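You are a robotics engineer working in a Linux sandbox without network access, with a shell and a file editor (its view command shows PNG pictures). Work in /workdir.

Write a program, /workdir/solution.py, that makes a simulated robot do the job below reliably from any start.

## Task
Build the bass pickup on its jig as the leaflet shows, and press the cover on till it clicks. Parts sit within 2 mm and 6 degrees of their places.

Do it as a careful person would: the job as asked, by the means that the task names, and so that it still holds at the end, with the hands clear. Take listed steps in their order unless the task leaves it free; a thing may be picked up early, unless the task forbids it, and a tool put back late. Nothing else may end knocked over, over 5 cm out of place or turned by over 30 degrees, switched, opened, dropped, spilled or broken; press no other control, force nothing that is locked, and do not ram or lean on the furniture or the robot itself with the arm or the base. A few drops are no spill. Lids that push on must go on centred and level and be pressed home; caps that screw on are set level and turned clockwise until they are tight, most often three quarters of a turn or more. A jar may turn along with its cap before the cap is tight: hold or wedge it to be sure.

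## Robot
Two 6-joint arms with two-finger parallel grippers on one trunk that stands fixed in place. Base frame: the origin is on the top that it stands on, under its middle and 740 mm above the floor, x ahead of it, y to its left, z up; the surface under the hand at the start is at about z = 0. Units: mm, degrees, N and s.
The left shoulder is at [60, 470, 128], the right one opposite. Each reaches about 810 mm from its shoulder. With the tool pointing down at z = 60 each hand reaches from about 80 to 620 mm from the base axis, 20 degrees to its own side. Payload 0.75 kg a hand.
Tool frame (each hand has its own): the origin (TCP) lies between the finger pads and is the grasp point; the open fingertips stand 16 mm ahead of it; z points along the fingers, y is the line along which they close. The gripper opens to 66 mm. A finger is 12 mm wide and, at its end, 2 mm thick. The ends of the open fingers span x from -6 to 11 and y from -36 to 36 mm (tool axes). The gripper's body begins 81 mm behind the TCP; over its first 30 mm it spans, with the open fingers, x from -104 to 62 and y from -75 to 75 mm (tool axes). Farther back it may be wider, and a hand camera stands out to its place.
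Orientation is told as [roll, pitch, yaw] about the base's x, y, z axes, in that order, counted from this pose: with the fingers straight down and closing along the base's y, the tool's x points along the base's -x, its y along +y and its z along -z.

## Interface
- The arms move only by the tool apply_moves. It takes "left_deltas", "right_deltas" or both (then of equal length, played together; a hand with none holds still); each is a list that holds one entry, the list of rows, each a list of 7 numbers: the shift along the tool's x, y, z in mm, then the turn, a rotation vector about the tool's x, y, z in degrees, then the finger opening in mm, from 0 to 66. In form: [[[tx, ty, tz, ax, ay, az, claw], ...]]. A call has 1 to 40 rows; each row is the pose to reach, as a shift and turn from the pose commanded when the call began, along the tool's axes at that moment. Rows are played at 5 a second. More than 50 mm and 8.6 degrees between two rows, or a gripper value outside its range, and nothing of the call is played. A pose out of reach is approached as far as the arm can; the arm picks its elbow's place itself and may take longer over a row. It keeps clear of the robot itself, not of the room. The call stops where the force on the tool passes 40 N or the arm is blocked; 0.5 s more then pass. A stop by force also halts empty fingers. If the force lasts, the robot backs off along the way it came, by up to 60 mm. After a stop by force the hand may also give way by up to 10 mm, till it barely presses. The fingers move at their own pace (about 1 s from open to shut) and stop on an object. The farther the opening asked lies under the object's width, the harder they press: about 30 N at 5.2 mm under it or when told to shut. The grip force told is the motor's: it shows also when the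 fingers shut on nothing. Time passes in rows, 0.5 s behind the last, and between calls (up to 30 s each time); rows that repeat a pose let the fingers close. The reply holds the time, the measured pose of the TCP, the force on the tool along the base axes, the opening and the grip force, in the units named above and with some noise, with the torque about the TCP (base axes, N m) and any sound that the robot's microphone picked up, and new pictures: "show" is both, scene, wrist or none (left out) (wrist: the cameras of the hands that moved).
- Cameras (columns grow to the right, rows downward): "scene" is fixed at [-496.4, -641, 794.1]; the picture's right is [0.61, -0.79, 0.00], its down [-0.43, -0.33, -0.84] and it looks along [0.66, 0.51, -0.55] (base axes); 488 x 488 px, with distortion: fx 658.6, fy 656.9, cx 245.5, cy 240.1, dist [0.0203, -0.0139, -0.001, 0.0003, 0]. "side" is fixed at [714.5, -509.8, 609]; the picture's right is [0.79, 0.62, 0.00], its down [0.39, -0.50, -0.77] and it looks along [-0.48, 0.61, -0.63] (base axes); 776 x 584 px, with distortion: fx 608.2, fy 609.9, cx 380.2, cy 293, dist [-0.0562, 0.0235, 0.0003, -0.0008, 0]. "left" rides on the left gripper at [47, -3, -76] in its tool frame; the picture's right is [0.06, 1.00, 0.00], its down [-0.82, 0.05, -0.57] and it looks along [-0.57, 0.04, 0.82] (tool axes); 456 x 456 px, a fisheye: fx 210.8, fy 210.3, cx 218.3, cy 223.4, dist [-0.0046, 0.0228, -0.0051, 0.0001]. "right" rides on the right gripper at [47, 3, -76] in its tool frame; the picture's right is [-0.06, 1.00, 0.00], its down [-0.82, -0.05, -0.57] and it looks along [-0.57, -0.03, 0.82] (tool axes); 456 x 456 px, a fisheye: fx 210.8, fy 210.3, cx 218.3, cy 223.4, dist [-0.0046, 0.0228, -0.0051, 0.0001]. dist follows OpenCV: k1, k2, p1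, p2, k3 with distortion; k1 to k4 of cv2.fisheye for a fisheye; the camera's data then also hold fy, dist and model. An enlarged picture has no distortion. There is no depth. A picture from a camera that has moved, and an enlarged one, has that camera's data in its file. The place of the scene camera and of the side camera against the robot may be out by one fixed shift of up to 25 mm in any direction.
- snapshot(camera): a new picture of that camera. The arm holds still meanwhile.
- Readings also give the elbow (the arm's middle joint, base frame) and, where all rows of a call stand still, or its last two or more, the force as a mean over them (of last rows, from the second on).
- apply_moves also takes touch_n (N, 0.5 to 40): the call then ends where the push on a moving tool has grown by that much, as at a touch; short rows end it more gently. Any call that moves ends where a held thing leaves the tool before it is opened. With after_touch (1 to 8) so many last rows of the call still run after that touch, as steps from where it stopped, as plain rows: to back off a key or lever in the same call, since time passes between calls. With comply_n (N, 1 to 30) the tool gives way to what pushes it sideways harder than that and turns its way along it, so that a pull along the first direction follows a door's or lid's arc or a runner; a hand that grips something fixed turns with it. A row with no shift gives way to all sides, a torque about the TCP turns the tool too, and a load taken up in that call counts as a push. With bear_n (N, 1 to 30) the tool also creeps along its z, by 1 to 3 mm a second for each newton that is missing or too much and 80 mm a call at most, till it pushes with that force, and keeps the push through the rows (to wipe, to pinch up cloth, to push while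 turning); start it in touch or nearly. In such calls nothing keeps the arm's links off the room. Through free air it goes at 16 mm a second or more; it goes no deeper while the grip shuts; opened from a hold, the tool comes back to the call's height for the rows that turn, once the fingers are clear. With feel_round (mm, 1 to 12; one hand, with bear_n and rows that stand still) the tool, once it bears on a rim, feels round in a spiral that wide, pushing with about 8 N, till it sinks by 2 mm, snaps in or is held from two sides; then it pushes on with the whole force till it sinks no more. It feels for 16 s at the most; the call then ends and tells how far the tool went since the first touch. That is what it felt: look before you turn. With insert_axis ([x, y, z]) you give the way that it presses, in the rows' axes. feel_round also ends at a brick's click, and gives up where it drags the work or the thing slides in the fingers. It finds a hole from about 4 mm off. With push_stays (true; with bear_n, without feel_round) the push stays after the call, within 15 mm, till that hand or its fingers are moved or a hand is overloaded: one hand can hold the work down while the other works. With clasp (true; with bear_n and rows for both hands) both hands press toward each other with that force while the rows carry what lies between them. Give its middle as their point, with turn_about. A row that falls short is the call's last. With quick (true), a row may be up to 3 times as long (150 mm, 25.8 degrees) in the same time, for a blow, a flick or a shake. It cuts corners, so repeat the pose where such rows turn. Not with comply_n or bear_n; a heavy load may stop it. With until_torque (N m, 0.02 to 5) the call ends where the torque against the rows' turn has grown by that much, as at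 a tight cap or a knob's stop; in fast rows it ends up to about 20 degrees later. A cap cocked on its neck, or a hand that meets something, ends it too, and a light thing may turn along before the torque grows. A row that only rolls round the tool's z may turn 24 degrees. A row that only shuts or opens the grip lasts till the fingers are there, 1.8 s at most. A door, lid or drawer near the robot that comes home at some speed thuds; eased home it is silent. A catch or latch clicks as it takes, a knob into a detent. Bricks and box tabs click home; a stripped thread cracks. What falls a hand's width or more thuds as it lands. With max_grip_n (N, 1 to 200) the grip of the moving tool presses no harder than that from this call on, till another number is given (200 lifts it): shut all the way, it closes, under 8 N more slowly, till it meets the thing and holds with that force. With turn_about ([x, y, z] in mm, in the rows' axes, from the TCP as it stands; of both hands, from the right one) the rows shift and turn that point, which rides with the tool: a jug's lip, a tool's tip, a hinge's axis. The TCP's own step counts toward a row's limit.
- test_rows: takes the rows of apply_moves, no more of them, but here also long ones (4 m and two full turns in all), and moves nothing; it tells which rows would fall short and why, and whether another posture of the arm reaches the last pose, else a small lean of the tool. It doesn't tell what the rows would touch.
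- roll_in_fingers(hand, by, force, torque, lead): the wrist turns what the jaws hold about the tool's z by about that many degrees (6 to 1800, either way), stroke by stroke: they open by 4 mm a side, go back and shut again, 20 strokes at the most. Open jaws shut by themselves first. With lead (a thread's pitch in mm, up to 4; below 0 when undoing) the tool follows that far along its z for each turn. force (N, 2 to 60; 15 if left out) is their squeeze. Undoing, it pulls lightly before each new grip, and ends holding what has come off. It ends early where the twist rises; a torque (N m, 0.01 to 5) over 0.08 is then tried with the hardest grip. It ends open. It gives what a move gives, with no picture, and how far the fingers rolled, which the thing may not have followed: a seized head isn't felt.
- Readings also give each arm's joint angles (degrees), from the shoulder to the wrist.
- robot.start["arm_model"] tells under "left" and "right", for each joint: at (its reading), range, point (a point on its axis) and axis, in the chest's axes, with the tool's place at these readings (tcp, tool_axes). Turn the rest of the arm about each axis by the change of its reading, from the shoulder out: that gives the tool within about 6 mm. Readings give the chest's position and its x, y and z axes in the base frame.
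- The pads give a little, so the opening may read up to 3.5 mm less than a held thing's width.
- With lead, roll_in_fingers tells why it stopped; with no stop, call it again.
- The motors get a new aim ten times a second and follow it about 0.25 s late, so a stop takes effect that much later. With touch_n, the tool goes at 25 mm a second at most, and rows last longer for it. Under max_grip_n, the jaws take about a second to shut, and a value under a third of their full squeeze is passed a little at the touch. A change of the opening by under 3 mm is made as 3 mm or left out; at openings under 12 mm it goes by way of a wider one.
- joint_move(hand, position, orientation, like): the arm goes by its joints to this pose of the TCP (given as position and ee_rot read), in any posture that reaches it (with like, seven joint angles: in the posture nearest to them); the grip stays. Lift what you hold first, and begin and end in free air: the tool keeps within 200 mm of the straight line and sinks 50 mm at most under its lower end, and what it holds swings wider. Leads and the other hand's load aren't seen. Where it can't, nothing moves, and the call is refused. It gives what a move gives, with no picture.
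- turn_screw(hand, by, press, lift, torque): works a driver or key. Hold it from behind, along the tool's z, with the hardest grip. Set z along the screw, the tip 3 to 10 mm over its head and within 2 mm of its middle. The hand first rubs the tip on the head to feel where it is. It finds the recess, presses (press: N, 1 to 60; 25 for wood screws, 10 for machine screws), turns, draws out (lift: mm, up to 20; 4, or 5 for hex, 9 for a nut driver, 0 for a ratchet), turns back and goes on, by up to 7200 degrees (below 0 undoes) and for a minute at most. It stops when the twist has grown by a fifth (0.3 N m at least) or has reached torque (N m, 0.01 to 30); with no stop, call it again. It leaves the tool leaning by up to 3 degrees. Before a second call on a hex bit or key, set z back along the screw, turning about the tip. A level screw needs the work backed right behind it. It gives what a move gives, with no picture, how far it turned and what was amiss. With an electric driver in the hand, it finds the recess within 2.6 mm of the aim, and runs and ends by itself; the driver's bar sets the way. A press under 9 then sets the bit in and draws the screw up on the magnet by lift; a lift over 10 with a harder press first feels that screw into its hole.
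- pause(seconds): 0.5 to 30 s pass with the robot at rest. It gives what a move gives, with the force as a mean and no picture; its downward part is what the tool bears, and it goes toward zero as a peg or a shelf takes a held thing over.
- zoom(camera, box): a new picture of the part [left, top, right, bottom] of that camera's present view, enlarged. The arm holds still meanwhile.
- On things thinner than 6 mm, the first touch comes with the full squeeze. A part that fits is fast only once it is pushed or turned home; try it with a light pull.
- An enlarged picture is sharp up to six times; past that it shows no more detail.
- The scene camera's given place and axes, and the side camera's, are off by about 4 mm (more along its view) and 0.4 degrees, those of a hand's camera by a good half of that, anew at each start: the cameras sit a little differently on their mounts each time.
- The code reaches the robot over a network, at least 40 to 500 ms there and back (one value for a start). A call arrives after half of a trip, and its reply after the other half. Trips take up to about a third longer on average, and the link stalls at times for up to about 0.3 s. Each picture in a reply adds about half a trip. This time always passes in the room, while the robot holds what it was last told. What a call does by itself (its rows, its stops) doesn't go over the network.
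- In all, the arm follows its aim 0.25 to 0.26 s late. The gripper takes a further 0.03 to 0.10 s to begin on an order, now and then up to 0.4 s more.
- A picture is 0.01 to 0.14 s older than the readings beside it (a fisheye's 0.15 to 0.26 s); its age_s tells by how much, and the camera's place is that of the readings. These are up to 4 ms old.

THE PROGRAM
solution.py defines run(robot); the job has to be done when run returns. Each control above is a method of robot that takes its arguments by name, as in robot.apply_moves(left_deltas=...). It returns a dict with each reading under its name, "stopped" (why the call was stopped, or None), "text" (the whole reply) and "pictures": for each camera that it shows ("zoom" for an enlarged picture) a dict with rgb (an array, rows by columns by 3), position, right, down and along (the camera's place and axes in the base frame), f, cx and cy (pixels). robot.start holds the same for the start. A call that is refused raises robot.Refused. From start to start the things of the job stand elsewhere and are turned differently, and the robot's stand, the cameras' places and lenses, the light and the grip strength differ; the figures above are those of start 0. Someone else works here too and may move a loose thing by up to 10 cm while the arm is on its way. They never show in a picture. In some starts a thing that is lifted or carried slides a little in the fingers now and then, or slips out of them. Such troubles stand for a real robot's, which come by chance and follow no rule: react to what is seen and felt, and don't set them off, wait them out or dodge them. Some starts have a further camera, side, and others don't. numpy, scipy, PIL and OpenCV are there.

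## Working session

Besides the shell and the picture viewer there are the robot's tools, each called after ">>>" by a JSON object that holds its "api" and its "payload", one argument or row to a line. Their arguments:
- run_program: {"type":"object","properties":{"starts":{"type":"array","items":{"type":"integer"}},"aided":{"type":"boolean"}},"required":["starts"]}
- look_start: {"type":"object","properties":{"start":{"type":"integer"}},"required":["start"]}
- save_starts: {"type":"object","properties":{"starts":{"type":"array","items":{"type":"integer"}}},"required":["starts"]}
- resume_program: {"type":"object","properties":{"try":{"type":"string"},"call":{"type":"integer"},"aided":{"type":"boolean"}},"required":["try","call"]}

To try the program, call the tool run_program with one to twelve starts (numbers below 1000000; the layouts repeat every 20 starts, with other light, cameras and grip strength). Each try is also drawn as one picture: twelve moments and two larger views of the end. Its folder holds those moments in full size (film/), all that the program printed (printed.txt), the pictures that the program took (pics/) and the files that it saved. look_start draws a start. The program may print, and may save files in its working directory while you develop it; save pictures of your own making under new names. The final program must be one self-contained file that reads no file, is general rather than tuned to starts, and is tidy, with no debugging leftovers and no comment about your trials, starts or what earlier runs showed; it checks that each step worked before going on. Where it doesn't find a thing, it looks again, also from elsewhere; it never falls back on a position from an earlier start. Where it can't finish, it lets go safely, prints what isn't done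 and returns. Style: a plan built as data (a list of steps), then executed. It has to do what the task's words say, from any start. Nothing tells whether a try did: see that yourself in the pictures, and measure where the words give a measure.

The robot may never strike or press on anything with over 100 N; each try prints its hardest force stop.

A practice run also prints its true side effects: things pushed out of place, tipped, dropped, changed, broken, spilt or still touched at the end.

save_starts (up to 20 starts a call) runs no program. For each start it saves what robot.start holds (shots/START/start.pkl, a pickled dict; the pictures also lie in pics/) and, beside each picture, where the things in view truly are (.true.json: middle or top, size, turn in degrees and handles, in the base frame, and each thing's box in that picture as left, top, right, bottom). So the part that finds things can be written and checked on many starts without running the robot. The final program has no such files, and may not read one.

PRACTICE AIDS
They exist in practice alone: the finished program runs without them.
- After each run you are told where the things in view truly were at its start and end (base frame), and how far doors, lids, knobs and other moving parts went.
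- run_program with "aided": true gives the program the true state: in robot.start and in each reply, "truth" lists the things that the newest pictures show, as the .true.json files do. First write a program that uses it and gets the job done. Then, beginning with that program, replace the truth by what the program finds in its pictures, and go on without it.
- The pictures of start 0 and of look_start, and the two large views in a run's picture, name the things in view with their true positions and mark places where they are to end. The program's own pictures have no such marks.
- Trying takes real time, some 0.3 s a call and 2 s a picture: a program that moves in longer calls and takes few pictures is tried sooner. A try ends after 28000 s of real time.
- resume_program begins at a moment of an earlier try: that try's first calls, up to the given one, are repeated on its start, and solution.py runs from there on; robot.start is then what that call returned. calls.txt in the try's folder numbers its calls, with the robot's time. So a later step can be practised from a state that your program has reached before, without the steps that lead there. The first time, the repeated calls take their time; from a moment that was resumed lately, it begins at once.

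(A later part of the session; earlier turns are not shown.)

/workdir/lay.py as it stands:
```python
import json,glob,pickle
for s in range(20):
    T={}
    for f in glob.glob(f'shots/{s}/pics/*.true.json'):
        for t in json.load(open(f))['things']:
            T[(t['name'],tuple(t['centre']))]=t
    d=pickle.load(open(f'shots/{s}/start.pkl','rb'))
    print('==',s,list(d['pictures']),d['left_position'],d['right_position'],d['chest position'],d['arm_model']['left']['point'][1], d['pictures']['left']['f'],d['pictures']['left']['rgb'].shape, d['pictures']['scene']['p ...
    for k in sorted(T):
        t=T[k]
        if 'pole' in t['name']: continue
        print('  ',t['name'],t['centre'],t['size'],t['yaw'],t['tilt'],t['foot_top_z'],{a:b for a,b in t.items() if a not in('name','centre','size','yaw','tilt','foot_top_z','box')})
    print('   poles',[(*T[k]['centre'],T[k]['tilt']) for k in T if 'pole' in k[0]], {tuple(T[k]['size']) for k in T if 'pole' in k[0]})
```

```bash
cd /workdir && cat src/i_handling.py src/j_seating.py exp_full.py; python lay.py | head -120
```

```text
# ---------------------------------------------------------------- taking a part

@dataclass
class Grasp:
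    """How a part is taken: the arm, the tool's pose in the part's frame, and the opening before."""
    arm: Arm
    tool: np.ndarray
    opening: float
    pick_turn: np.ndarray    # which of the part's like poses it is taken in
    place_turn: np.ndarray   # and which it is put down in
    cost: float


def like_turns(kind):
    """The turns after which a part looks the same."""
    return [turn(z=angle) for angle in range(0, 360, 30 if kind is POLE else 180)]


def plan_grasp(bench, thing, goal, arms):
    """The best way to take a part so that the same hand can set it down at the goal."""
    kind, best = thing.kind, None
    for arm, lean in itertools.product(arms, (0, -10, 10, -20, 20, -30, 30)):
        tool = tool_pose((0, 0, kind.grip_height), 0, lean)
        turns = like_turns(kind)
        placing = [bench.strain(arm, raised(goal @ like @ tool, kind.entry)) for like in turns]
        picking = []
        for like in turns:
            at = thing.pose @ like @ tool
            strain = bench.strain(arm, at)
            for gap in (5, 3.5, 2.5):
                opening = kind.size[1] + 2 * gap
                room = bench.room(apply(at, finger_points(opening)), [thing])
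                picking.append((strain + np.interp(room, (-1, 1, 4), (60, 10, 0)) + 2 * (5 - gap), opening, like))
        cost, opening, like = min(picking, key=lambda item: item[0])
        cost += min(placing) + abs(lean) * .15 + max(lean, 0) * .1
        if best is None or cost < best.cost:
            best = Grasp(arm, tool, opening, like, turns[int(np.argmin(placing))], cost)
    return best


def measure(bench, arm, thing, radius):
    """Looks closely at a loose part and corrects its pose; tells how far it was off."""
    view = arm.look(thing.corners(), radius + 4)
    others, shape = bench.others(thing), thing.kind.shape
    spread = (5, 5, .3, .2, .2, .01) if thing.kind is POLE else (5, 5, 1, 1, 1, 4)
    starts = hunt(view, shape, thing.pose, radius, (0,) if thing.kind is POLE else (-4, 0, 4), others)
    at, quality = best_fit([view], shape, starts, spread, others=others)
    dbg('measure', thing.kind.name, quality, delta(thing.pose, at))  #DBG
    show(view, (shape, at, others), tag='measure')  #DBG
    if quality < .4:
        raise Setback(f'the {thing.kind.name} is not where it was seen')
    moved = np.linalg.norm(at[:3, 3] - thing.pose[:3, 3])
    thing.pose = at
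    return moved


def take(bench, thing, grasp):
    """Picks a part up; gives its pose in the tool's frame."""
    arm, kind = grasp.arm, thing.kind
    thing.pose = thing.pose @ grasp.pick_turn
    above = kind.size[2] - kind.grip_height if kind is not PLATE else 8
    arm.opening = OPEN
    bench.travel(arm, raised(thing.pose @ grasp.tool, above + 22))
    measure(bench, arm, thing, 14)
    arm.opening = grasp.opening
    tool = thing.pose @ grasp.tool
    arm.settle(raised(tool, above + 4), 1., 2.)
    arm.settle(tool, .8, .8, 4, 5)
    dbg('at grasp', delta(tool, arm.tool))  #DBG
    arm.grip(0., 7)
    dbg('closed', arm.width, delta(tool, arm.tool))  #DBG
    if not kind.size[1] - 4.5 < arm.width < kind.size[1] + 1.5:
        raise Setback(f'the fingers missed the {kind.name}')
    arm.load = thing
    held = inv(arm.tool) @ thing.pose
    arm.move(raised(arm.tool, 30), pace=6)
    return held
# ---------------------------------------------------------------- seating a part

def sight_held(view, kind, held, radius=3.):
    """The pose in the tool's frame of the part in the fingers, and how well it fits."""
    start, pads = view.tool @ held, view.tool @ shift(*TIP - 4 * UP)
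    starts = [start] + hunt(view, kind.shape, start, radius, (-4, 0, 4), frame=pads, axes=(0, 2, 4), count=2)
    at, quality = best_fit([view], kind.shape, starts, (2, .7, 2, 1, 4, 1), frame=pads,
                           reaches=(1.5, 1, .6, .4))
    return inv(view.tool) @ at, quality


def sight_work(bench, views, host, radius):
    """Corrects the pose of the jig, and that of the host on it, by a picture."""
    jig = bench.jig
    others = bench.others(jig)
    starts = [jig.pose]
    if radius:
        starts += hunt(views[-1], JIG.shape, jig.pose, radius, (-2, 0, 2), others, count=2)
    at, quality = best_fit(views, JIG.shape, starts, (3, 3, 1, .5, .5, 2), others=others,
                           reaches=(3, 1.5, .8, .5) if radius else (1.5, .8, .5))
    dbg(' jig', quality, delta(jig.pose, at))  #DBG
    if quality > .4:
        jig.pose = at
    elif radius:
        raise Setback('the jig is not where it was')
    if host is not jig:
        at, quality = fit(views, host.kind.shape, host.pose, (.5, .5, .1, .05, .05, .4),
                          (1, .6, .4), bench.others(host))
        dbg(' host', quality, delta(host.pose, at))  #DBG
        host.pose = at


def sight(bench, arm, host, seat, held, radius=0.):
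    """Looks at the held part and its seat; gives its pose in the tool and as seen from the seat."""
    thing = arm.load
    thing.pose = arm.tool @ held
    wide = arm.look(bench.jig.corners(), 0) if radius else None
    view = arm.look(np.vstack([thing.corners(), Thing(thing.kind, host.pose @ seat @ shift(z=thing.kind.entry)).corners()]), 18)
    before = held
    held, quality = sight_held(view, thing.kind, held)
    dbg(' held', quality, delta(before, held), 'f', view.focal[0])  #DBG
    thing.pose = view.tool @ held
    shown = [(thing.kind.shape, thing.pose, ())]  #DBG
    blockers = list(view.blockers)  #DBG
    views = [view] if wide is None else [view, wide]
    for one in views:
        one.blockers.append((thing.kind.shape, inv(one.pose) @ thing.pose))
    sight_work(bench, views, host, radius)
    view.blockers = blockers  #DBG
    own = [(thing.kind.shape, thing.pose)]  #DBG
    show(view, *shown, (JIG.shape, bench.jig.pose, bench.others(bench.jig) + own), *[(host.kind.shape, host.pose, bench.others(host) + own)] * (host is not bench.jig), tag='sight')  #DBG
    off = delta(host.pose @ seat, thing.pose)
    dbg('sight', off, 'F', arm.force)  #DBG
    return held, off


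def feel_in(arm, axis, force=5., width=3.):
    tool = arm.chain.forward(arm.angles)
    ahead = arm.chain.forward(arm.solve(shift(*axis * 5) @ arm.tool))
    way = unit(delta(tool, ahead)[:3])
    z0 = arm.tip
    arm.play([arm.aim] * 3, bear_n=force, feel_round=width, insert_axis=way.tolist())
    dbg('FELT', arm.tip - z0, arm.force, [l for l in arm.reply['text'].split('\n') if not l.startswith(('left', 'right', 'chest'))])


def seat_part(bench, arm, host, seat, held):
    """Brings the held part down onto its seat on the host and lets it go."""
    thing = arm.load
    kind = thing.kind

    def over(height):
        return host.pose @ seat @ shift(z=height) @ inv(held)

    bench.travel(arm, over(kind.entry + 14))
    held, off = sight(bench, arm, host, seat, held, 10)
    for attempt in range(3):
        arm.settle(over(kind.entry + 4), 1., 1.5, 3)
        held, off = sight(bench, arm, host, seat, held)
        if np.hypot(*off[:2]) < 1.5:
            break
    keep(bench, arm, host, seat, held)  #DBG
    finish_seat(bench, arm, host, seat, held)


def finish_seat(bench, arm, host, seat, held):
    thing = arm.load
    kind = thing.kind

    def over(height):
        return host.pose @ seat @ shift(z=height) @ inv(held)

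    for attempt in range(6):
        arm.move(over(max(kind.entry - 4.5, -1.5)), pace=2.5, free=False)
        held, off = sight(bench, arm, host, seat, held)
        if off[2] < kind.entry - 1.8:
            break
        centre = over(max(kind.entry - 4, -1.5))
        z0 = arm.tip  #DBG
        arm.move(centre, pace=2.5, free=False)
        dbg('slid', arm.tip - z0)  #DBG
        for radius in (.7, 1.2):
            arm.circle(centre, radius)
            dbg('circled', radius, arm.tip - z0, arm.force)  #DBG
        held, off = sight(bench, arm, host, seat, held)
        if off[2] < kind.entry - 1.8:
            break
        arm.settle(over(kind.entry + 3), 1., 1.5, 3)
    else:
        raise Setback(f'the {kind.name} does not go onto its seat')
    dbg('IN', kind.name, attempt)  #DBG
    arm.move(over(kind.release), pace=2.5, free=False)
    held, off = sight(bench, arm, host, seat, held)
    arm.grip(kind.size[1] + 6)
    arm.load = None
    thing.host, thing.place = host, seat
    arm.move(raised(arm.tool, 35), pace=6)
    arm.grip(OPEN, 3)
    view = arm.look(Thing(PLATE, host.pose).corners(), 15)
    sight_work(bench, [view], host, 3)
    at, quality = fit([view], kind.shape, thing.pose, (1, 1, 3, 2, 2, 1), others=bench.others(thing))
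    show(view, (kind.shape, at, bench.others(thing)), tag='check')  #DBG
    dbg('CHECK', kind.name, quality, delta(thing.pose, at))  #DBG
import sys
sys.path.insert(0,'/workdir')
from devrun import *
def run(robot):
    robot=start(robot);b=M.Bench(robot)
    M.get_ready(b)
    M.calibrate(b);dbg('jig',b.jig.pose[:2,3],M.heading(b.jig.pose))
    views=M.survey_views(b);save_state(b,'state.pkl',views)
    true_things(b,robot.start['truth'])
    def put(kind,host,seat,arm):
        t=b.loose(kind)[0];g=M.plan_grasp(b,t,host.pose@seat,[arm]);dbg('GRASP',kind.name,g.cost,g.opening,M.tilt(g.tool))
        held=M.take(b,t,g);M.seat_part(b,arm,host,seat@g.place_turn,held);return t
    L,Rr=b.arms
    try:
        p=put(M.PLATE,b.jig,M.shift(z=26),L)
        put(M.BAR,p,M.shift(z=2),L)
        cs=[put(M.COIL,p,M.shift(0,y,8.25),Rr) for y in M.COIL_ROWS]
        for c in cs:
            for x in M.POLE_SLOTS: put(M.POLE,c,M.shift(x,0,-6.25),Rr)
        put(M.COVER,p,M.shift(z=2),L)
    except M.Setback as e: print(e)
== 0 ['scene', 'right', 'left', 'side'] [349.6, 44.4, 213.2] [284.1, -211.0, 291.1] [-0.2, 0.1, 128.0] [60.0, 470.0, 0.0] 210.8 (456, 456, 3) [-496.4 -641.   794.1]
   brass baseplate [258.0, 247.0, 26.0] [114.0, 51.0, 20.0] -92.0 0 [16.0, 36.0] {}
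   copper coil [373.0, -137.0, 21.0] [87.0, 22.0, 13.0] 169.0 0 [14.0, 27.0] {}
   copper coil [447.0, -228.0, 7.0] [87.0, 22.0, 13.0] 93.0 0 [0.0, 13.0] {}
   ferrite bar [318.0, 245.0, 19.0] [68.0, 12.0, 6.0] -92.0 0 [16.0, 22.0] {}
   pickup cover [372.0, 217.0, 19.0] [94.0, 51.0, 22.0] -106.0 0 [8.0, 30.0] {}
   pickup jig [287.0, 44.0, 17.0] [170.0, 110.0, 34.0] 171.0 0 [0.0, 34.0] {}
   pickup leaflet [564.0, 44.0, 133.0] [420.0, 193.0, 265.0] -92.0 0 [0.0, 265.0] {}
   shell board [313.0, 245.0, 8.0] [140.0, 220.0, 16.0] -92.0 0 [0.0, 16.0] {}
   poles [(265.0, -78.0, 12.0, 0), (331.0, -81.0, 12.0, 0), (227.0, -81.0, 12.0, 0), (250.0, -257.0, 12.0, 0), (292.0, -111.0, 18.0, 0), (292.0, -147.0, 18.0, 0), (292.0, -183.0, 18.0, 0), (292.0, -219.0, 18.0, 0)] {(10.0, 10.0, 23.0)}
== 1 ['scene', 'right', 'left', 'side'] [394.3, 469.5, 201.7] [292.9, -299.6, 342.1] [0.0, 0.1, 127.8] [60.0, 470.0, 0.0] 210.8 (456, 456, 3) [-184.2 -375.4  744.8]
   brass baseplate [267.0, 238.0, 26.0] [114.0, 51.0, 20.0] -89.0 0 [16.0, 36.0] {}
   copper coil [292.0, -104.0, 21.0] [87.0, 22.0, 13.0] 29.0 0 [14.0, 27.0] {}
   copper coil [417.0, -111.0, 21.0] [87.0, 22.0, 13.0] 85.0 0 [14.0, 27.0] {}
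   ferrite bar [327.0, 239.0, 19.0] [68.0, 12.0, 6.0] -89.0 0 [16.0, 22.0] {}
   pickup cover [395.0, 239.0, 19.0] [94.0, 51.0, 22.0] -89.0 0 [8.0, 30.0] {}
   pickup jig [302.0, 42.0, 17.0] [170.0, 110.0, 34.0] -82.0 0 [0.0, 34.0] {}
   shell board [322.0, 239.0, 8.0] [140.0, 220.0, 16.0] -89.0 0 [0.0, 16.0] {}
   poles [(379.0, -77.0, 12.0, 0), (438.0, -255.0, 12.0, 0), (209.0, -82.0, 12.0, 0), (250.0, -219.0, 18.0, 0), (377.0, -249.0, 12.0, 0), (343.0, -250.0, 12.0, 0), (292.0, -183.0, 18.0, 0), (292.0, -219.0, 18.0, 0), (320.0, -165.0, 7.0, 0)] {(10.0, 10.0, 23.0), (150.0, 220.0, 14.0)}
== 2 ['scene', 'right', 'left', 'side'] [287.1, 1.8, 212.2] [315.9, -381.7, 333.4] [0.1, -0.1, 127.9] [60.0, 470.0, 0.0] 210.8 (456, 456, 3) [ -63.  -500.6  830.1]
   brass baseplate [179.0, 228.0, 26.0] [114.0, 51.0, 20.0] -90.0 0 [16.0, 36.0] {}
   copper coil [88.0, -78.0, 11.0] [87.0, 22.0, 13.0] 95.0 90 [0.0, 22.0] {}
   copper coil [270.0, -94.0, 21.0] [87.0, 22.0, 13.0] -2.0 0 [14.0, 27.0] {}
   ferrite bar [239.0, 227.0, 19.0] [68.0, 12.0, 6.0] -90.0 0 [16.0, 22.0] {}
   pickup cover [291.0, 229.0, 19.0] [94.0, 51.0, 22.0] -90.0 0 [8.0, 30.0] {}
   pickup jig [220.0, 40.0, 17.0] [170.0, 110.0, 34.0] -90.0 0 [0.0, 34.0] {}
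   pickup leaflet [470.0, 39.0, 133.0] [420.0, 193.0, 265.0] -88.0 0 [0.0, 265.0] {}
   poles [(150.0, -111.0, 18.0, 0), (200.0, -74.0, 12.0, 0), (344.0, -142.0, 12.0, 0), (150.0, -219.0, 18.0, 0), (261.0, -250.0, 12.0, 0), (192.0, -147.0, 18.0, 0), (192.0, -183.0, 18.0, 0), (202.0, -251.0, 12.0, 0), (220.0, -165.0, 7.0, 0)] {(10.0, 10.0, 23.0), (150.0, 220.0, 14.0)}
== 3 ['scene', 'right', 'left', 'side'] [351.1, 29.9, 213.2] [287.4, -206.6, 278.4] [0.0, 0.0, 128.1] [60.0, 470.0, 0.0] 210.8 (456, 456, 3) [-116.7 -303.9  833.1]
   brass baseplate [265.0, 240.0, 26.0] [114.0, 51.0, 20.0] -90.0 0 [16.0, 36.0] {}
   copper coil [229.0, -251.0, 18.0] [87.0, 22.0, 13.0] -107.0 15 [0.0, 36.0] {}
   copper coil [348.0, -165.0, 21.0] [87.0, 22.0, 13.0] -90.0 0 [14.0, 27.0] {}
   ferrite bar [325.0, 240.0, 19.0] [68.0, 12.0, 6.0] -90.0 0 [16.0, 22.0] {}
   pickup cover [448.0, 305.0, 16.0] [94.0, 51.0, 22.0] -19.0 7 [0.0, 31.0] {}
   pickup jig [239.0, 53.0, 17.0] [170.0, 110.0, 34.0] 129.0 0 [0.0, 34.0] {}
   pickup leaflet [569.0, -8.0, 133.0] [420.0, 193.0, 265.0] -93.0 0 [0.0, 265.0] {}
   poles [(274.0, -77.0, 12.0, 0), (311.0, -78.0, 12.0, 0), (438.0, -201.0, 12.0, 0), (443.0, -252.0, 12.0, 0), (292.0, -111.0, 18.0, 0), (345.0, -79.0, 12.0, 0), (292.0, -183.0, 18.0, 0), (292.0, -219.0, 18.0, 0), (320.0, -165.0, 7.0, 0)] {(10.0, 10.0, 23.0), (150.0, 220.0, 14.0)}
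== 4 ['scene', 'right', 'left', 'side'] [287.6, 3.2, 212.9] [319.1, -270.2, 253.4] [0.0, 0.1, 128.1] [60.0, 470.0, 0.0] 210.8 (456, 456, 3) [-230.2 -395.3  735. ]
   brass baseplate [215.0, 240.0, 26.0] [114.0, 51.0, 20.0] -90.0 0 [16.0, 36.0] {}
   copper coil [321.0, -134.0, 21.0] [87.0, 22.0, 13.0] -50.0 0 [14.0, 27.0] {}
   copper coil [347.0, -236.0, 21.0] [87.0, 22.0, 13.0] -98.0 0 [14.0, 27.0] {}
   ferrite bar [275.0, 240.0, 19.0] [68.0, 12.0, 6.0] -90.0 0 [16.0, 22.0] {}
   pickup cover [346.0, 301.0, 19.0] [94.0, 51.0, 22.0] 42.0 0 [8.0, 30.0] {}
   pickup jig [210.0, 76.0, 17.0] [170.0, 110.0, 34.0] 12.0 0 [0.0, 34.0] {}
   pickup leaflet [529.0, 55.0, 133.0] [420.0, 193.0, 265.0] -90.0 0 [0.0, 265.0] {}
   poles [(378.0, -77.0, 12.0, 0), (385.0, -187.0, 12.0, 0), (145.0, -186.0, 12.0, 0), (300.0, -73.0, 12.0, 0), (242.0, -111.0, 18.0, 0), (242.0, -147.0, 18.0, 0), (242.0, -183.0, 18.0, 0), (237.0, -246.0, 12.0, 0), (270.0, -165.0, 7.0, 0)] {(10.0, 10.0, 23.0), (150.0, 220.0, 14.0)}
== 5 ['scene', 'right', 'left', 'side'] [395.2, 470.9, 232.9] [324.2, -386.6, 240.0] [0.1, 0.0, 127.9] [60.0, 470.0, 0.0] 210.8 (456, 456, 3) [-188.6 -356.5  877.5]
   brass baseplate [266.0, 223.0, 26.0] [114.0, 51.0, 20.0] -81.0 0 [16.0, 36.0] {}
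   copper coil [369.0, -264.0, 11.0] [87.0, 22.0, 13.0] -175.0 90 [0.0, 22.0] {}
   copper coil [403.0, -165.0, 21.0] [87.0, 22.0, 13.0] -90.0 0 [14.0, 27.0] {}
   ferrite bar [326.0, 233.0, 19.0] [68.0, 12.0, 6.0] -81.0 0 [16.0, 22.0] {}
   pickup cover [394.0, 216.0, 19.0] [94.0, 51.0, 22.0] 76.0 0 [8.0, 30.0] {}
   pickup jig [249.0, 26.0, 17.0] [170.0, 110.0, 34.0] -64.0 0 [0.0, 34.0] {}
   shell board [321.0, 232.0, 8.0] [140.0, 220.0, 16.0] -81.0 0 [0.0, 16.0] {}
   poles [(250.0, -111.0, 18.0, 0), (202.0, -200.0, 12.0, 0), (245.0, -252.0, 12.0, 0), (441.0, -222.0, 12.0, 0), (292.0, -111.0, 18.0, 0), (292.0, -147.0, 18.0, 0), (365.0, -64.0, 5.0, 90), (292.0, -219.0, 18.0, 0), (320.0, -165.0, 7.0, 0)] {(10.0, 10.0, 23.0), (150.0, 220.0, 14.0)}
== 6 ['scene', 'right', 'left', 'side'] [345.5, 65.4, 213.7] [291.1, -301.2, 328.6] [-0.0, 0.1, 128.0] [60.0, 470.0, 0.0] 210.8 (456, 456, 3) [-125.8 -442.8  754.6]
   brass baseplate [265.0, 240.0, 26.0] [114.0, 51.0, 20.0] -90.0 0 [16.0, 36.0] {}
   copper coil [322.0, -93.0, 21.0] [87.0, 22.0, 13.0] 8.0 0 [14.0, 27.0] {}
   copper coil [451.0, -97.0, 11.0] [87.0, 22.0, 13.0] 95.0 90 [0.0, 22.0] {}
   ferrite bar [325.0, 240.0, 19.0] [68.0, 12.0, 6.0] -90.0 0 [16.0, 22.0] {}
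   pickup cover [393.0, 240.0, 19.0] [94.0, 51.0, 22.0] -90.0 0 [8.0, 30.0] {}
   pickup jig [267.0, 57.0, 17.0] [170.0, 110.0, 34.0] -64.0 0 [0.0, 34.0] {}
   pickup leaflet [577.0, 80.0, 133.0] [420.0, 193.0, 265.0] -91.0 0 [0.0, 265.0] {}
   shell board [320.0, 240.0, 8.0] [140.0, 220.0, 16.0] -90.0 0 [0.0, 16.0] {}
   poles [(202.0, -107.0, 12.0, 0), (189.0, -143.0, 5.0, 90), (250.0, -183.0, 18.0, 0), (414.0, -257.0, 12.0, 0), (292.0, -183.0, 18.0, 0), (292.0, -147.0, 18.0, 0), (287.0, -250.0, 12.0, 0), (292.0, -219.0, 18.0, 0)] {(10.0, 10.0, 23.0)}
== 7 ['scene', 'right', 'left', 'side'] [350.5, 37.7, 213.4] [301.2, -341.2, 320.2] [-0.0, -0.0, 128.1] [60.0, 470.0, 0.0] 210.8 (456, 456, 3) [ 797.8 -416.1  585.5]
   brass baseplate [252.0, 238.0, 26.0] [114.0, 51.0, 20.0] -90.0 0 [16.0, 36.0] {}
   copper coil [371.0, -193.0, 21.0] [87.0, 22.0, 13.0] 65.0 0 [14.0, 27.0] {}
   copper coil [428.0, -209.0, 21.0] [87.0, 22.0, 13.0] 88.0 0 [14.0, 27.0] {}
   ferrite bar [312.0, 237.0, 19.0] [68.0, 12.0, 6.0] -90.0 0 [16.0, 22.0] {}
   pickup cover [391.0, 265.0, 19.0] [94.0, 51.0, 22.0] 78.0 0 [8.0, 30.0] {}
   pickup jig [349.0, 45.0, 17.0] [170.0, 110.0, 34.0] 33.0 0 [0.0, 34.0] {}
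   pickup leaflet [568.0, 0.0, 133.0] [420.0, 193.0, 265.0] -90.0 0 [0.0, 265.0] {}
   shell board [307.0, 237.0, 8.0] [140.0, 220.0, 16.0] -90.0 0 [0.0, 16.0] {}
   poles [(250.0, -111.0, 18.0, 0), (199.0, -242.0, 12.0, 0), (339.0, -83.0, 12.0, 0), (362.0, -267.0, 12.0, 0), (292.0, -111.0, 18.0, 0), (292.0, -147.0, 18.0, 0), (292.0, -183.0, 18.0, 0), (292.0, -219.0, 18.0, 0)] {(10.0, 10.0, 23.0)}
== 8 ['scene', 'right', 'left', 'side'] [394.6, 470.6, 202.0] [341.0, -396.5, 324.4] [-0.1, 0.0, 128.0] [60.0, 470.0, 0.0] 210.8 (456, 456, 3) [-293.  -472.3  742.6]
   brass baseplate [215.0, 190.0, 26.0] [114.0, 51.0, 20.0] -90.0 0 [16.0, 36.0] {}
   copper coil [329.0, -193.0, 21.0] [87.0, 22.0, 13.0] -118.0 0 [14.0, 27.0] {}
   copper coil [364.0, -298.0, 18.0] [87.0, 22.0, 13.0] -134.0 18 [0.0, 37.0] {}
   ferrite bar [275.0, 190.0, 19.0] [68.0, 12.0, 6.0] -90.0 0 [16.0, 22.0] {}
   pickup cover [351.0, 149.0, 19.0] [94.0, 51.0, 22.0] 84.0 0 [8.0, 30.0] {}
   pickup jig [295.0, -14.0, 17.0] [170.0, 110.0, 34.0] 110.0 0 [0.0, 34.0] {}
   shell board [270.0, 190.0, 8.0] [140.0, 220.0, 16.0] -90.0 0 [0.0, 16.0] {}
   poles [(150.0, -133.0, 12.0, 0), (248.0, -132.0, 12.0, 0), (389.0, -152.0, 12.0, 0), (185.0, -117.0, 5.0, 90), (242.0, -161.0, 18.0, 0), (242.0, -197.0, 18.0, 0), (235.0, -312.0, 5.0, 90), (284.0, -302.0, 12.0, 0), (270.0, -215.0, 7.0, 0)] {(10.0, 10.0, 23.0), (150.0, 220.0, 14.0)}
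== 9 ['scene', 'right', 'left', 'side'] [347.7, 55.4, 213.4] [344.3, -236.8, 263.0] [-0.0, 0.3, 128.0] [60.0, 470.0, 0.0] 210.8 (456, 456, 3) [ -90.8 -388.5  794.8]
   brass baseplate [206.0, 229.0, 26.0] [114.0, 51.0, 20.0] -91.0 0 [16.0, 36.0] {}
   copper coil [326.0, -119.0, 21.0] [87.0, 22.0, 13.0] 163.0 0 [14.0, 27.0] {}
   copper coil [377.0, -209.0, 21.0] [87.0, 22.0, 13.0] 76.0 0 [14.0, 27.0] {}
   ferrite bar [266.0, 228.0, 19.0] [68.0, 12.0, 6.0] -91.0 0 [16.0, 22.0] {}
   pickup cover [351.0, 304.0, 17.0] [94.0, 51.0, 22.0] -101.0 8 [0.0, 34.0] {}
   pickup jig [287.0, 39.0, 17.0] [170.0, 110.0, 34.0] -168.0 0 [0.0, 34.0] {}
   pickup leaflet [533.0, 28.0, 133.0] [420.0, 193.0, 265.0] -90.0 0 [0.0, 265.0] {}
   poles [(178.0, -72.0, 12.0, 0), (392.0, -76.0, 12.0, 0), (144.0, -226.0, 12.0, 0), (162.0, -252.0, 12.0, 0), (242.0, -111.0, 18.0, 0), (219.0, -247.0, 12.0, 0), (252.0, -262.0, 5.0, 90), (242.0, -219.0, 18.0, 0), (270.0, -165.0, 7.0, 0)] {(10.0, 10.0, 23.0), (150.0, 220.0, 14.0)}
== 10 ['scene', 'right', 'left', 'side'] [346.7, 61.6, 213.5] [276.7, -220.4, 307.6] [-0.0, -0.0, 128.1] [60.0, 470.0, 0.0] 210.8 (456, 456, 3) [-272.9 -488.4  625. ]
   brass baseplate [215.0, 240.0, 26.0] [114.0, 51.0, 20.0] -90.0 0 [16.0, 36.0] {}
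   copper coil [318.0, -155.0, 21.0] [87.0, 22.0, 13.0] -89.0 0 [14.0, 27.0] {}
   copper coil [353.0, -165.0, 21.0] [87.0, 22.0, 13.0] -90.0 0 [14.0, 27.0] {}
   ferrite bar [275.0, 240.0, 19.0] [68.0, 12.0, 6.0] -90.0 0 [16.0, 22.0] {}
   pickup cover [353.0, 253.0, 19.0] [94.0, 51.0, 22.0] 121.0 0 [8.0, 30.0] {}
   pickup jig [288.0, 85.0, 17.0] [170.0, 110.0, 34.0] 177.0 0 [0.0, 34.0] {}
   pickup leaflet [522.0, -48.0, 133.0] [420.0, 193.0, 265.0] -86.0 0 [0.0, 265.0] {}
   shell board [270.0, 240.0, 8.0] [140.0, 220.0, 16.0] -90.0 0 [0.0, 16.0] {}
   poles [(146.0, -251.0, 12.0, 0), (143.0, -100.0, 12.0, 0), (232.0, -77.0, 12.0, 0), (180.0, -260.0, 5.0, 90), (242.0, -111.0, 18.0, 0), (293.0, -252.0, 12.0, 0), (242.0, -183.0, 18.0, 0), (242.0, -219.0, 18.0, 0)] {(10.0, 10.0, 23.0)}
== 11 ['scene', 'right', 'left', 'side'] [287.4, -7.3, 213.3] [360.4, -352.6, 274.4] [-0.1, 0.3, 128.0] [60.0, 470.0, 0.0] 210.8 (456, 456, 3) [-134.2 -105.9 1338.3]
   brass baseplate [257.0, 176.0, 26.0] [114.0, 51.0, 20.0] -98.0 0 [16.0, 36.0] {}
   copper coil [348.0, -165.0, 21.0] [87.0, 22.0, 13.0] -90.0 0 [14.0, 27.0] {}
   copper coil [403.0, -165.0, 21.0] [87.0, 22.0, 13.0] -90.0 0 [14.0, 27.0] {}
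   ferrite bar [317.0, 168.0, 19.0] [68.0, 12.0, 6.0] -98.0 0 [16.0, 22.0] {}
   pickup cover [421.0, 182.0, 17.0] [94.0, 51.0, 22.0] 87.0 9 [0.0, 34.0] {}
   pickup jig [267.0, -2.0, 17.0] [170.0, 110.0, 34.0] -170.0 0 [0.0, 34.0] {}
   shell board [312.0, 169.0, 8.0] [140.0, 220.0, 16.0] -98.0 0 [0.0, 16.0] {}
   poles [(192.0, -152.0, 12.0, 0), (195.0, -221.0, 12.0, 0), (342.0, -253.0, 12.0, 0), (250.0, -219.0, 18.0, 0), (292.0, -111.0, 18.0, 0), (293.0, -252.0, 12.0, 0), (292.0, -183.0, 18.0, 0), (292.0, -219.0, 18.0, 0), (320.0, -165.0, 7.0, 0)] {(10.0, 10.0, 23.0), (150.0, 220.0, 14.0)}
== 12 ['scene', 'right', 'left', 'side'] [287.3, -3.2, 213.1] [340.9, -365.5, 252.7] [-0.0, 0.1, 128.0] [60.0, 470.0, 0.0] 210.8 (456, 456, 3) [ 697.2 -526.3  669.9]
   brass baseplate [265.0, 190.0, 26.0] [114.0, 51.0, 20.0] -90.0 0 [16.0, 36.0] {}
   copper coil [336.0, -170.0, 21.0] [87.0, 22.0, 13.0] 93.0 0 [14.0, 27.0] {}
   copper coil [396.0, -307.0, 16.0] [87.0, 22.0, 13.0] -131.0 14 [0.0, 33.0] {}
   ferrite bar [325.0, 190.0, 19.0] [68.0, 12.0, 6.0] -90.0 0 [16.0, 22.0] {}
   pickup cover [415.0, 278.0, 17.0] [94.0, 51.0, 22.0] -123.0 6 [0.0, 33.0] {}
   pickup jig [374.0, 16.0, 17.0] [170.0, 110.0, 34.0] -90.0 0 [0.0, 34.0] {}
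   shell board [320.0, 190.0, 8.0] [140.0, 220.0, 16.0] -90.0 0 [0.0, 16.0] {}Exception ignored on flushing sys.stdout:
BrokenPipeError: [Errno 32] Broken pipe
```

View /workdir/start0/pics/000_side.png

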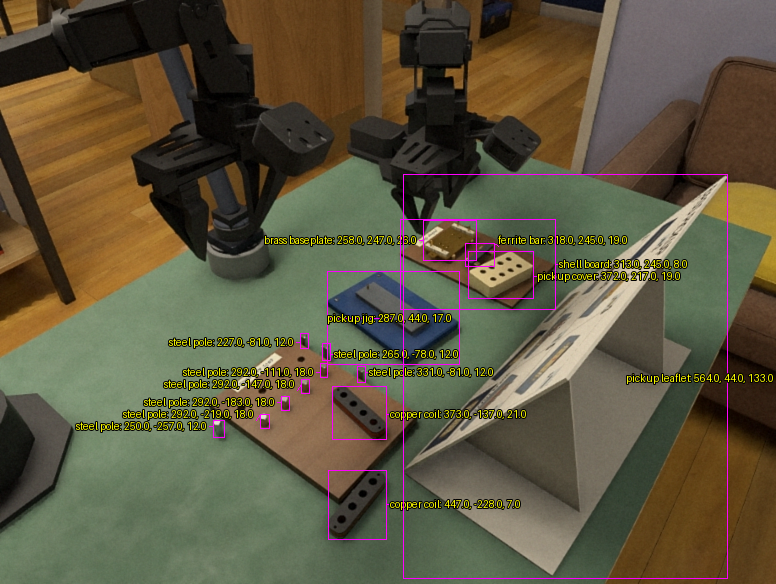

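```bash
cd /workdir && cut -c1-200 runs/014_start18/dbg.txt | sed -n 1,150p; ls runs/014_start18 | head -30; ls runs
```

```text
[5 13s] mount left 0.96 [-0.46  1.49  0.51]
[8 22s] mount right 0.97 [-1.16  0.   -2.96]
[52 119s] cal [-1.21 -0.37  0.16  3.73 -0.75 -4.76 -0.01  0.02  0.02] [-0.51  0.07 -0.1   0.08  0.91 -0.58  0.1  -0.06 -0.01] rms [0.28 0.23 0.14 0.15 0.13 0.03] 12
[52 119s] jig [348.59  49.42] 116.29
[74 157s] GRASP baseplate 0.0 61 180.0
[76 161s] measure baseplate 0.79 [ 2.46  1.71 -0.12  0.41  0.28 -0.2 ]
[81 169s] at grasp [-0.77  1.   -2.37 -0.49 -0.33  0.02]
[82 171s] closed 50.0 [-0.77  1.   -2.57 -0.49 -0.33  0.12]
[86 178s]  held 0.77 [ 0.59  1.39 -0.1   0.06  0.17  0.01] f 256.9
[86 178s]  jig 0.92 [ 0.08  0.17 -0.14 -0.12 -0.1  -0.03]
[86 178s] sight [-0.47  3.05 21.73 -0.02  0.19  0.33] F [ 1.6 -2.5  3. ]
[90 183s]  held 0.79 [-0.02  0.02  0.05 -0.11  0.01  0.  ] f 256.6
[90 183s]  jig 0.92 [ 0.22  0.09  0.13 -0.03  0.02  0.02]
[90 183s] sight [-0.44  0.08 11.77 -0.13  0.21  0.02] F [ 2.2 -3.3 -4.6]
[90 183s] KEEP 90 baseplate
[92 186s]  held 0.75 [ 0.   -0.02  0.02 -0.06  0.03  0.01] f 243.7
[92 186s]  jig 0.88 [-0.08  0.07 -0.04 -0.1  -0.02 -0.02]
[92 186s] sight [-0.16  0.29  2.77 -0.11 -0.19  0.13] F [-1.9  3.9  0.7]
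[92 186s] IN baseplate 0
[94 187s]  held 0.78 [ 0.01  0.01  0.04 -0.01 -0.04  0.01] f 241.9
[94 187s]  jig 0.9 [ 0.05 -0.14 -0.06  0.01  0.02  0.  ]
[94 187s] sight [ 0.26 -0.06  1.55  0.12 -0.2  -0.06] F [-3.7  7.3  0.5]
[98 193s]  jig 0.84 [-0.29 -0.1   0.04 -0.14  0.14 -0.  ]
[98 193s] CHECK baseplate 0.83 [ 0.34 -0.02  0.11 -0.15  0.43 -0.15]
[98 193s] GRASP ferrite bar 0.0 22 180.0
[100 197s] measure ferrite bar 0.8 [ 2.35  2.22 -0.28 -0.37  0.36 -0.16]
[102 201s] at grasp [-0.02  0.35  0.29 -0.08  0.   -0.05]
[103 203s] closed 10.8 [ 0.34  0.03  0.81  0.14  0.19 -0.05]
[107 209s]  held 0.88 [ 0.71  0.3  -0.16  0.21 -0.12  0.02] f 445.0
[107 209s]  jig 0.8 [ 0.47  0.22 -0.32 -0.02  0.33 -0.02]
[107 209s]  host 0.63 [ 0.42  0.03  0.2  -0.01  0.07 -0.06]
[107 209s] sight [-0.23  1.1  16.55  0.33  0.07  0.1 ] F [ 2.  -3.   2.3]
[109 212s]  held 0.91 [-0.    0.02 -0.06  0.18  0.03  0.  ] f 442.3
[109 212s]  jig 0.89 [-0.54  0.04  0.41 -0.29 -0.55  0.16]
[109 212s]  host 0.85 [-0.39  0.2  -0.16 -0.06  0.04 -0.2 ]
[109 212s] sight [-0.73  0.01  6.94  0.03 -0.49  0.23] F [-0.2 -1.1  2.6]
[109 212s] KEEP 109 ferrite bar
[111 214s]  held 0.91 [-0.    0.03  0.49  0.18 -0.64  0.  ] f 434.9
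[111 214s]  jig 0.86 [-0.08 -0.04  0.03  0.01 -0.14  0.  ]
[111 214s]  host 0.9 [-0.18  0.   -0.07 -0.05 -0.01  0.01]
[111 214s] sight [ 0.41  0.23  0.67  0.27 -1.13 -0.05] F [-2.7  5.4  1.5]
[111 214s] IN ferrite bar 0
[113 216s]  held 0.88 [-0.07 -0.01 -0.18  0.07  0.58  0.01] f 433.1
[113 216s]  jig 0.87 [ 0.09 -0.02 -0.03 -0.21 -0.07  0.14]
[113 216s]  host 0.86 [-0.12 -0.01  0.   -0.06 -0.01  0.03]
[113 216s] sight [-0.96  0.23  0.21 -0.05  0.52 -0.21] F [-7.4 11.7 -1.1]
[117 222s]  jig 0.89 [ 0.25  0.06  0.07  0.79  0.35 -0.32]
[117 222s]  host 0.82 [ 0.61 -0.55  0.07  0.01  0.04  0.25]
[117 222s] CHECK ferrite bar 0.79 [-0.01  0.08  0.83 -0.4  -2.09 -0.15]
[117 222s] GRASP coil 7.31 32 150.0
[120 233s] measure coil 0.88 [ 2.55  0.66 -0.58 -0.1  -0.04 -0.3 ]
[124 239s] at grasp [ 0.48 -0.24 -0.68 -0.    0.02 -0.08]
[125 241s] closed 21.4 [ 0.68 -0.24 -0.33 -0.    0.02 -0.08]
[130 254s]  held 0.9 [ 0.59 -0.19  0.5  -0.14 -0.02 -0.13] f 388.0
[130 254s]  jig 0.93 [ 0.08 -0.34 -0.15  0.08 -0.03 -0.01]
[130 254s]  host 0.78 [ 0.04 -0.11  0.05 -0.01 -0.02 -0.02]
[130 254s] sight [-0.6   1.24 25.25 -0.38  0.24  0.13] F [0.4 1.6 2.8]
[134 259s]  held 0.9 [-0.03 -0.    0.01 -0.06  0.    0.02] f 400.0
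[134 259s]  jig 0.92 [ 0.    0.19 -0.18 -0.01 -0.01 -0.03]
[134 259s]  host 0.83 [ 0.11  0.04 -0.02  0.01 -0.   -0.05]
[134 259s] sight [-0.79 -0.63 18.82 -0.08  0.14  0.42] F [-3.3 -4.5 -4.1]
[134 259s] KEEP 134 coil
[136 261s]  held 0.9 [-0.    0.    0.02 -0.09  0.01 -0.  ] f 417.9
[136 261s]  jig 0.91 [-0.   -0.23  0.09  0.    0.01  0.01]
[136 261s]  host 0.88 [ 0.06  0.59 -0.02  0.01 -0.01  0.03]
[136 261s] sight [-0.11 -0.17  8.29 -0.22 -0.09 -0.06] F [0.5 1.4 2.7]
[136 261s] IN coil 0
[138 263s]  held 0.89 [ 0.01 -0.01 -0.02  0.05 -0.   -0.01] f 414.9
[138 263s]  jig 0.91 [ 0.    0.25 -0.09 -0.    0.01 -0.02]
[138 263s]  host 0.86 [ 0.12 -0.05 -0.03  0.02 -0.01 -0.05]
[138 263s] sight [-0.15  0.14  7.51 -0.18  0.29  0.23] F [ -6.3 -10.   -0.3]
[142 270s]  jig 0.89 [-0.74 -0.12  0.29 -0.29 -0.04 -0.01]
[142 270s]  host 0.66 [-0.41  0.18  0.03 -0.02 -0.03  0.05]
[142 270s] CHECK coil 0.74 [ 0.09  0.34 -0.79  0.24  0.13  0.09]
[142 270s] GRASP coil 5.36 32 150.0
[144 274s] measure coil 0.89 [-3.29 -0.66 -0.94 -0.18 -0.01 -0.12]
[146 278s] at grasp [ 0.13 -0.17  0.26  0.01  0.05  0.51]
[147 280s] closed 21.4 [ 0.79 -0.19  0.35 -0.05  0.26  0.25]
[151 287s]  held 0.89 [ 0.53 -0.11  0.47 -0.04 -0.11  0.  ] f 372.6
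[151 287s]  jig 0.9 [ 0.36 -0.22  0.07  0.51 -0.06  0.01]
[151 287s]  host 0.82 [-0.02 -0.59  0.08  0.03 -0.01  0.26]
[151 287s] sight [ 0.54  0.1  26.67 -0.69  0.08 -0.23] F [0.8 0.6 3.8]
[154 290s]  held 0.84 [-0.02  0.    0.02 -0.1  -0.03 -0.  ] f 405.9
[154 290s]  jig 0.93 [ 0.    0.26 -0.02  0.    0.04  0.01]
[154 290s]  host 0.8 [ 0.15 -0.04  0.04  0.03 -0.01 -0.02]
[154 290s] sight [-1.04 -0.23 16.44 -0.22  0.16  0.16] F [-7.7 -9.8 -1.9]
[154 290s] KEEP 154 coil
[156 293s]  held 0.83 [-0.01 -0.01  0.01 -0.05  0.03 -0.01] f 417.5
[156 293s]  jig 0.92 [-0.    0.01  0.04 -0.   -0.02 -0.02]
[156 293s]  host 0.82 [-0.1   0.14  0.03  0.01 -0.01 -0.13]
[156 293s] sight [-0.1  -0.19  9.17 -0.43 -0.14  0.1 ] F [2.7 3.1 5.2]
[156 293s] IN coil 0
[158 295s]  held 0.84 [-0.04 -0.01  0.01 -0.07  0.02  0.02] f 417.7
[158 295s]  jig 0.92 [ 0.   -0.13 -0.1   0.01 -0.02  0.02]
[158 295s]  host 0.82 [ 0.01 -0.12  0.03  0.01 -0.01  0.06]
[158 295s] sight [-0.05  0.3   9.35 -0.22 -0.11  0.25] F [ -8.8 -10.5   1.2]
[162 302s]  jig 0.88 [-0.11 -0.09  0.22 -0.37  0.   -0.02]
[162 302s]  host 0.9 [-0.19  0.26  0.05  0.   -0.01  0.13]
[162 302s] CHECK coil 0.81 [-0.03  0.02 -0.64  0.26  0.31  0.11]
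[162 302s] GRASP pole 3.23 19.5 160.0
[164 308s] measure pole 0.84 [ 0.28 -1.32  0.19 -0.06 -0.21 -0.  ]
[168 315s] at grasp [ 0.65 -0.24  0.28 -0.05 -0.06  0.07]
[169 317s] closed 8.0 [ 1.07 -1.44  1.28  0.34  0.05  0.07]
[173 323s]  held 0.77 [-0.36 -1.5   0.17 -0.36 -0.01 -0.06] f 681.1
[173 323s]  jig 0.89 [ 0.37  0.55 -0.5   0.21  0.31  0.08]
[173 323s]  host 0.84 [-0.53 -0.05 -0.19  0.    0.03 -0.21]
[173 323s] sight [-1.25 -2.42 33.78 -0.12 -0.22 -0.34] F [1.2 1.4 3.3]
[176 327s]  held 0.79 [ 0.03 -0.   -0.16  0.04  0.23  0.  ] f 728.1
[176 327s]  jig 0.83 [-0.41 -0.48 -0.    0.03 -0.14 -0.07]
[176 327s]  host 0.88 [ 0.25  0.24 -0.05 -0.02  0.01  0.1 ]
[176 327s] sight [-0.53 -0.29 22.75  0.01  0.29  0.01] F [-6.5 -7.5 -1.9]
[176 327s] KEEP 176 pole
[178 330s]  held 0.7 [ 4.36 -0.06 -2.37  0.05 -3.33 -0.03] f 718.3
[178 330s]  jig 0.82 [ 0.35  0.02  0.05 -0.05 -0.15  0.19]
[178 330s]  host 0.86 [-0.1  -0.07 -0.02 -0.01 -0.   -0.05]
[178 330s] sight [ 4.08 -0.4  13.58 -0.09 -3.2  -0.12] F [1.8 1.  2.8]
[178 330s] IN pole 0
[180 332s]  held 0.69 [ 1.47 -0.15 -1.05 -0.27 -0.84 -0.03] f 737.4
[180 332s]  jig 0.81 [-0.01  0.52 -0.08  0.01 -0.14  0.07]
[180 332s]  host 0.79 [ 0.06  0.97  0.02 -0.02 -0.   -0.23]
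[180 332s] sight [ 4.78 -0.29 12.07 -0.43 -1.51 -0.01] F [-1.4 -1.3 -1. ]
[184 338s]  jig 0.86 [-0.16 -0.42  0.16 -0.07  0.1  -0.11]
[184 338s]  host 0.85 [-0.12 -0.21 -0.08  0.01  0.01  0.02]
[184 338s] CHECK pole 0.68 [-0.27 -0.37  0.2  -0.51 -0.37 -0.01]
[184 338s] GRASP pole 4.08 19.5 160.0
[186 342s] measure pole 0.73 [-3.02 -0.18 -0.24 -0.05 -0.12  0.  ]
[189 347s] at grasp [ 0.27 -0.05  0.75  0.07  0.07  0.24]
[190 349s] closed 8.0 [ 0.31 -0.05  0.84  0.07  0.07 -0.05]
[194 355s]  held 0.77 [ 1.04  0.1  -0.08  0.21 -0.13  0.04] f 678.6
[194 355s]  jig 0.86 [ 0.    0.02 -0.41 -0.35  0.03 -0.1 ]
[194 355s]  host 0.73 [ 0.17 -0.47 -0.04  0.01  0.02  0.12]
[194 355s] sight [ 0.17 -0.74 33.72  0.4  -0.18  0.24] F [0.  0.5 2.8]
[196 358s]  held 0.78 [-0.22  0.01  0.19 -0.05  0.    0.04] f 726.7
[196 358s]  jig 0.76 [-0.   -0.08  0.01 -0.    0.01  0.1 ]
[196 358s]  host 0.88 [ 0.1   0.16  0.1  -0.01  0.01 -0.16]
[196 358s] sight [-0.3  -0.27 23.75 -0.01 -0.2   0.26] F [0.4 0.6 3.4]
[196 358s] KEEP 196 pole
[198 360s]  held 0.55 [ 5.08 -0.1  -2.79  0.07 -4.   -0.  ] f 696.9
[198 360s]  jig 0.28 [-0.   -0.17  0.02 -0.   -0.   -0.01]
[198 360s]  host 0.83 [-0.2   0.21  0.08 -0.02 -0.01  0.04]
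[198 360s] sight [ 4.46 -0.1  10.77 -0.11 -3.85 -0.15] F [-2.7 -5.5  0.5]
[198 360s] IN pole 0
[200 362s]  held 0.62 [ 3.43  0.05 -0.56  0.01 -7.57  0.08] f 738.9
[200 362s]  jig 0.66 [ 0.   -0.08  0.01 -0.   -0.01 -0.21]
[200 362s]  host 0.51 [-0.06  0.06  0.04 -0.    0.   -0.17]
[200 362s] sight [ 4.73  0.55 12.    0.35 -7.89  0.42] F [-6.3 -9.1 -3.3]
[204 369s]  jig 0.84 [-0.23  0.15  0.82  0.57  0.07  0.18]
[204 369s]  host 0.78 [-0.04  0.16 -0.16  0.01  0.02  0.27]
[204 369s] CHECK pole 0.71 [-0.25 -0.34  0.02 -0.45 -0.02 -0.01]
[204 369s] GRASP pole 4.5 19.5 150.0
calls.txt
dbg.txt
film
film.png
mov.pkl
o0076_measure.jpg
o0086_sight.jpg
o0090_sight.jpg
o0092_sight.jpg
o0094_sight.jpg
o0098_check.jpg
o0100_measure.jpg
o0107_sight.jpg
o0109_sight.jpg
o0111_sight.jpg
o0113_sight.jpg
o0117_check.jpg
o0120_measure.jpg
o0130_sight.jpg
o0134_sight.jpg
o0136_sight.jpg
o0138_sight.jpg
o0142_check.jpg
o0144_measure.jpg
o0151_sight.jpg
o0154_sight.jpg
o0156_sight.jpg
o0158_sight.jpg
o0162_check.jpg
o0164_measure.jpg
002_start0
003_start1
004_start1
005_start1
006_start1
006_start5
007_start1
008_start1
008_start16
009_start0
010_start1
011_start1
011_start5
012_start1
012_start16
013_start18
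014_start1
014_start18
015_start18
016_start0
016_start12
016_start2
016_start3
016_start5
016_start6
016_start8
016_start9
```

```bash
cd /workdir && cat mont.py; ls runs/014_start18/*.jpg | sed -n 24,200p | xargs -n1 basename | tr '\n' ' '; python mont.py v/m1.jpg 4 400 runs/014_start18/o0090_sight.jpg runs/014_start18/o0100_measure.jpg runs/014_start18/o0111_sight.jpg runs/014_start18/o0136_sight.jpg runs/014_start18/o0164_measure.jpg runs/014_start18/o0176_sight.jpg runs/014_start18/o0178_sight.jpg runs/014_start18/o0184_check.jpg  $(ls runs/014_start18/*.jpg | tail -7 | sed -n '1p;3p;5p;7p')
```

```text
import sys,cv2,numpy as np
def mont(ims,cols=3,size=None,labels=None):
    if size: ims=[cv2.resize(i,(size,int(size*i.shape[0]/i.shape[1])),interpolation=cv2.INTER_AREA if size<i.shape[1] else cv2.INTER_CUBIC) for i in ims]
    h=max(i.shape[0] for i in ims);w=max(i.shape[1] for i in ims)
    rows=(len(ims)+cols-1)//cols
    M=np.zeros((rows*h,cols*w,3),np.uint8)
    for k,i in enumerate(ims):
        y,x=k//cols*h,k%cols*w
        M[y:y+i.shape[0],x:x+i.shape[1]]=i
        if labels: cv2.putText(M,str(labels[k]),(x+3,y+14),0,0.45,(0,255,255),1)
    return M
if __name__=='__main__':
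    out,cols,size=sys.argv[1],int(sys.argv[2]),int(sys.argv[3])
    fs=sys.argv[4:]
    cv2.imwrite(out,mont([cv2.imread(f) for f in fs],cols,size,['/'.join(f.split('/')[-3::2]) for f in fs]))
o0162_check.jpg o0164_measure.jpg o0173_sight.jpg o0176_sight.jpg o0178_sight.jpg o0180_sight.jpg o0184_check.jpg o0186_measure.jpg o0194_sight.jpg o0196_sight.jpg o0198_sight.jpg o0200_sight.jpg o0204_check.jpg o0206_measure.jpg o0215_sight.jpg o0217_sight.jpg o0219_sight.jpg o0223_sight.jpg o0225_sight.jpg o0227_sight.jpg o0231_check.jpg o0233_measure.jpg o0242_sight.jpg o0244_sight.jpg o0246_sight.jpg o0248_sight.jpg o0252_check.jpg o0254_measure.jpg o0263_sight.jpg o0266_sight.jpg o0268_sight.jpg o0270_sight.jpg o0274_check.jpg o0276_measure.jpg o0284_sight.jpg o0286_sight.jpg o0289_sight.jpg o0291_sight.jpg o0293_sight.jpg o0297_check.jpg o0299_measure.jpg o0309_sight.jpg o0312_sight.jpg o0314_sight.jpg o0318_sight.jpg o0320_sight.jpg o0324_check.jpg o0326_measure.jpg o0335_sight.jpg o0338_sight.jpg o0340_sight.jpg o0342_sight.jpg o0346_check.jpg o0349_measure.jpg o0357_sight.jpg o0360_sight.jpg o0362_sight.jpg o0364_sight.jpg o0366_sight.jpg o0370_check.jpg 
```

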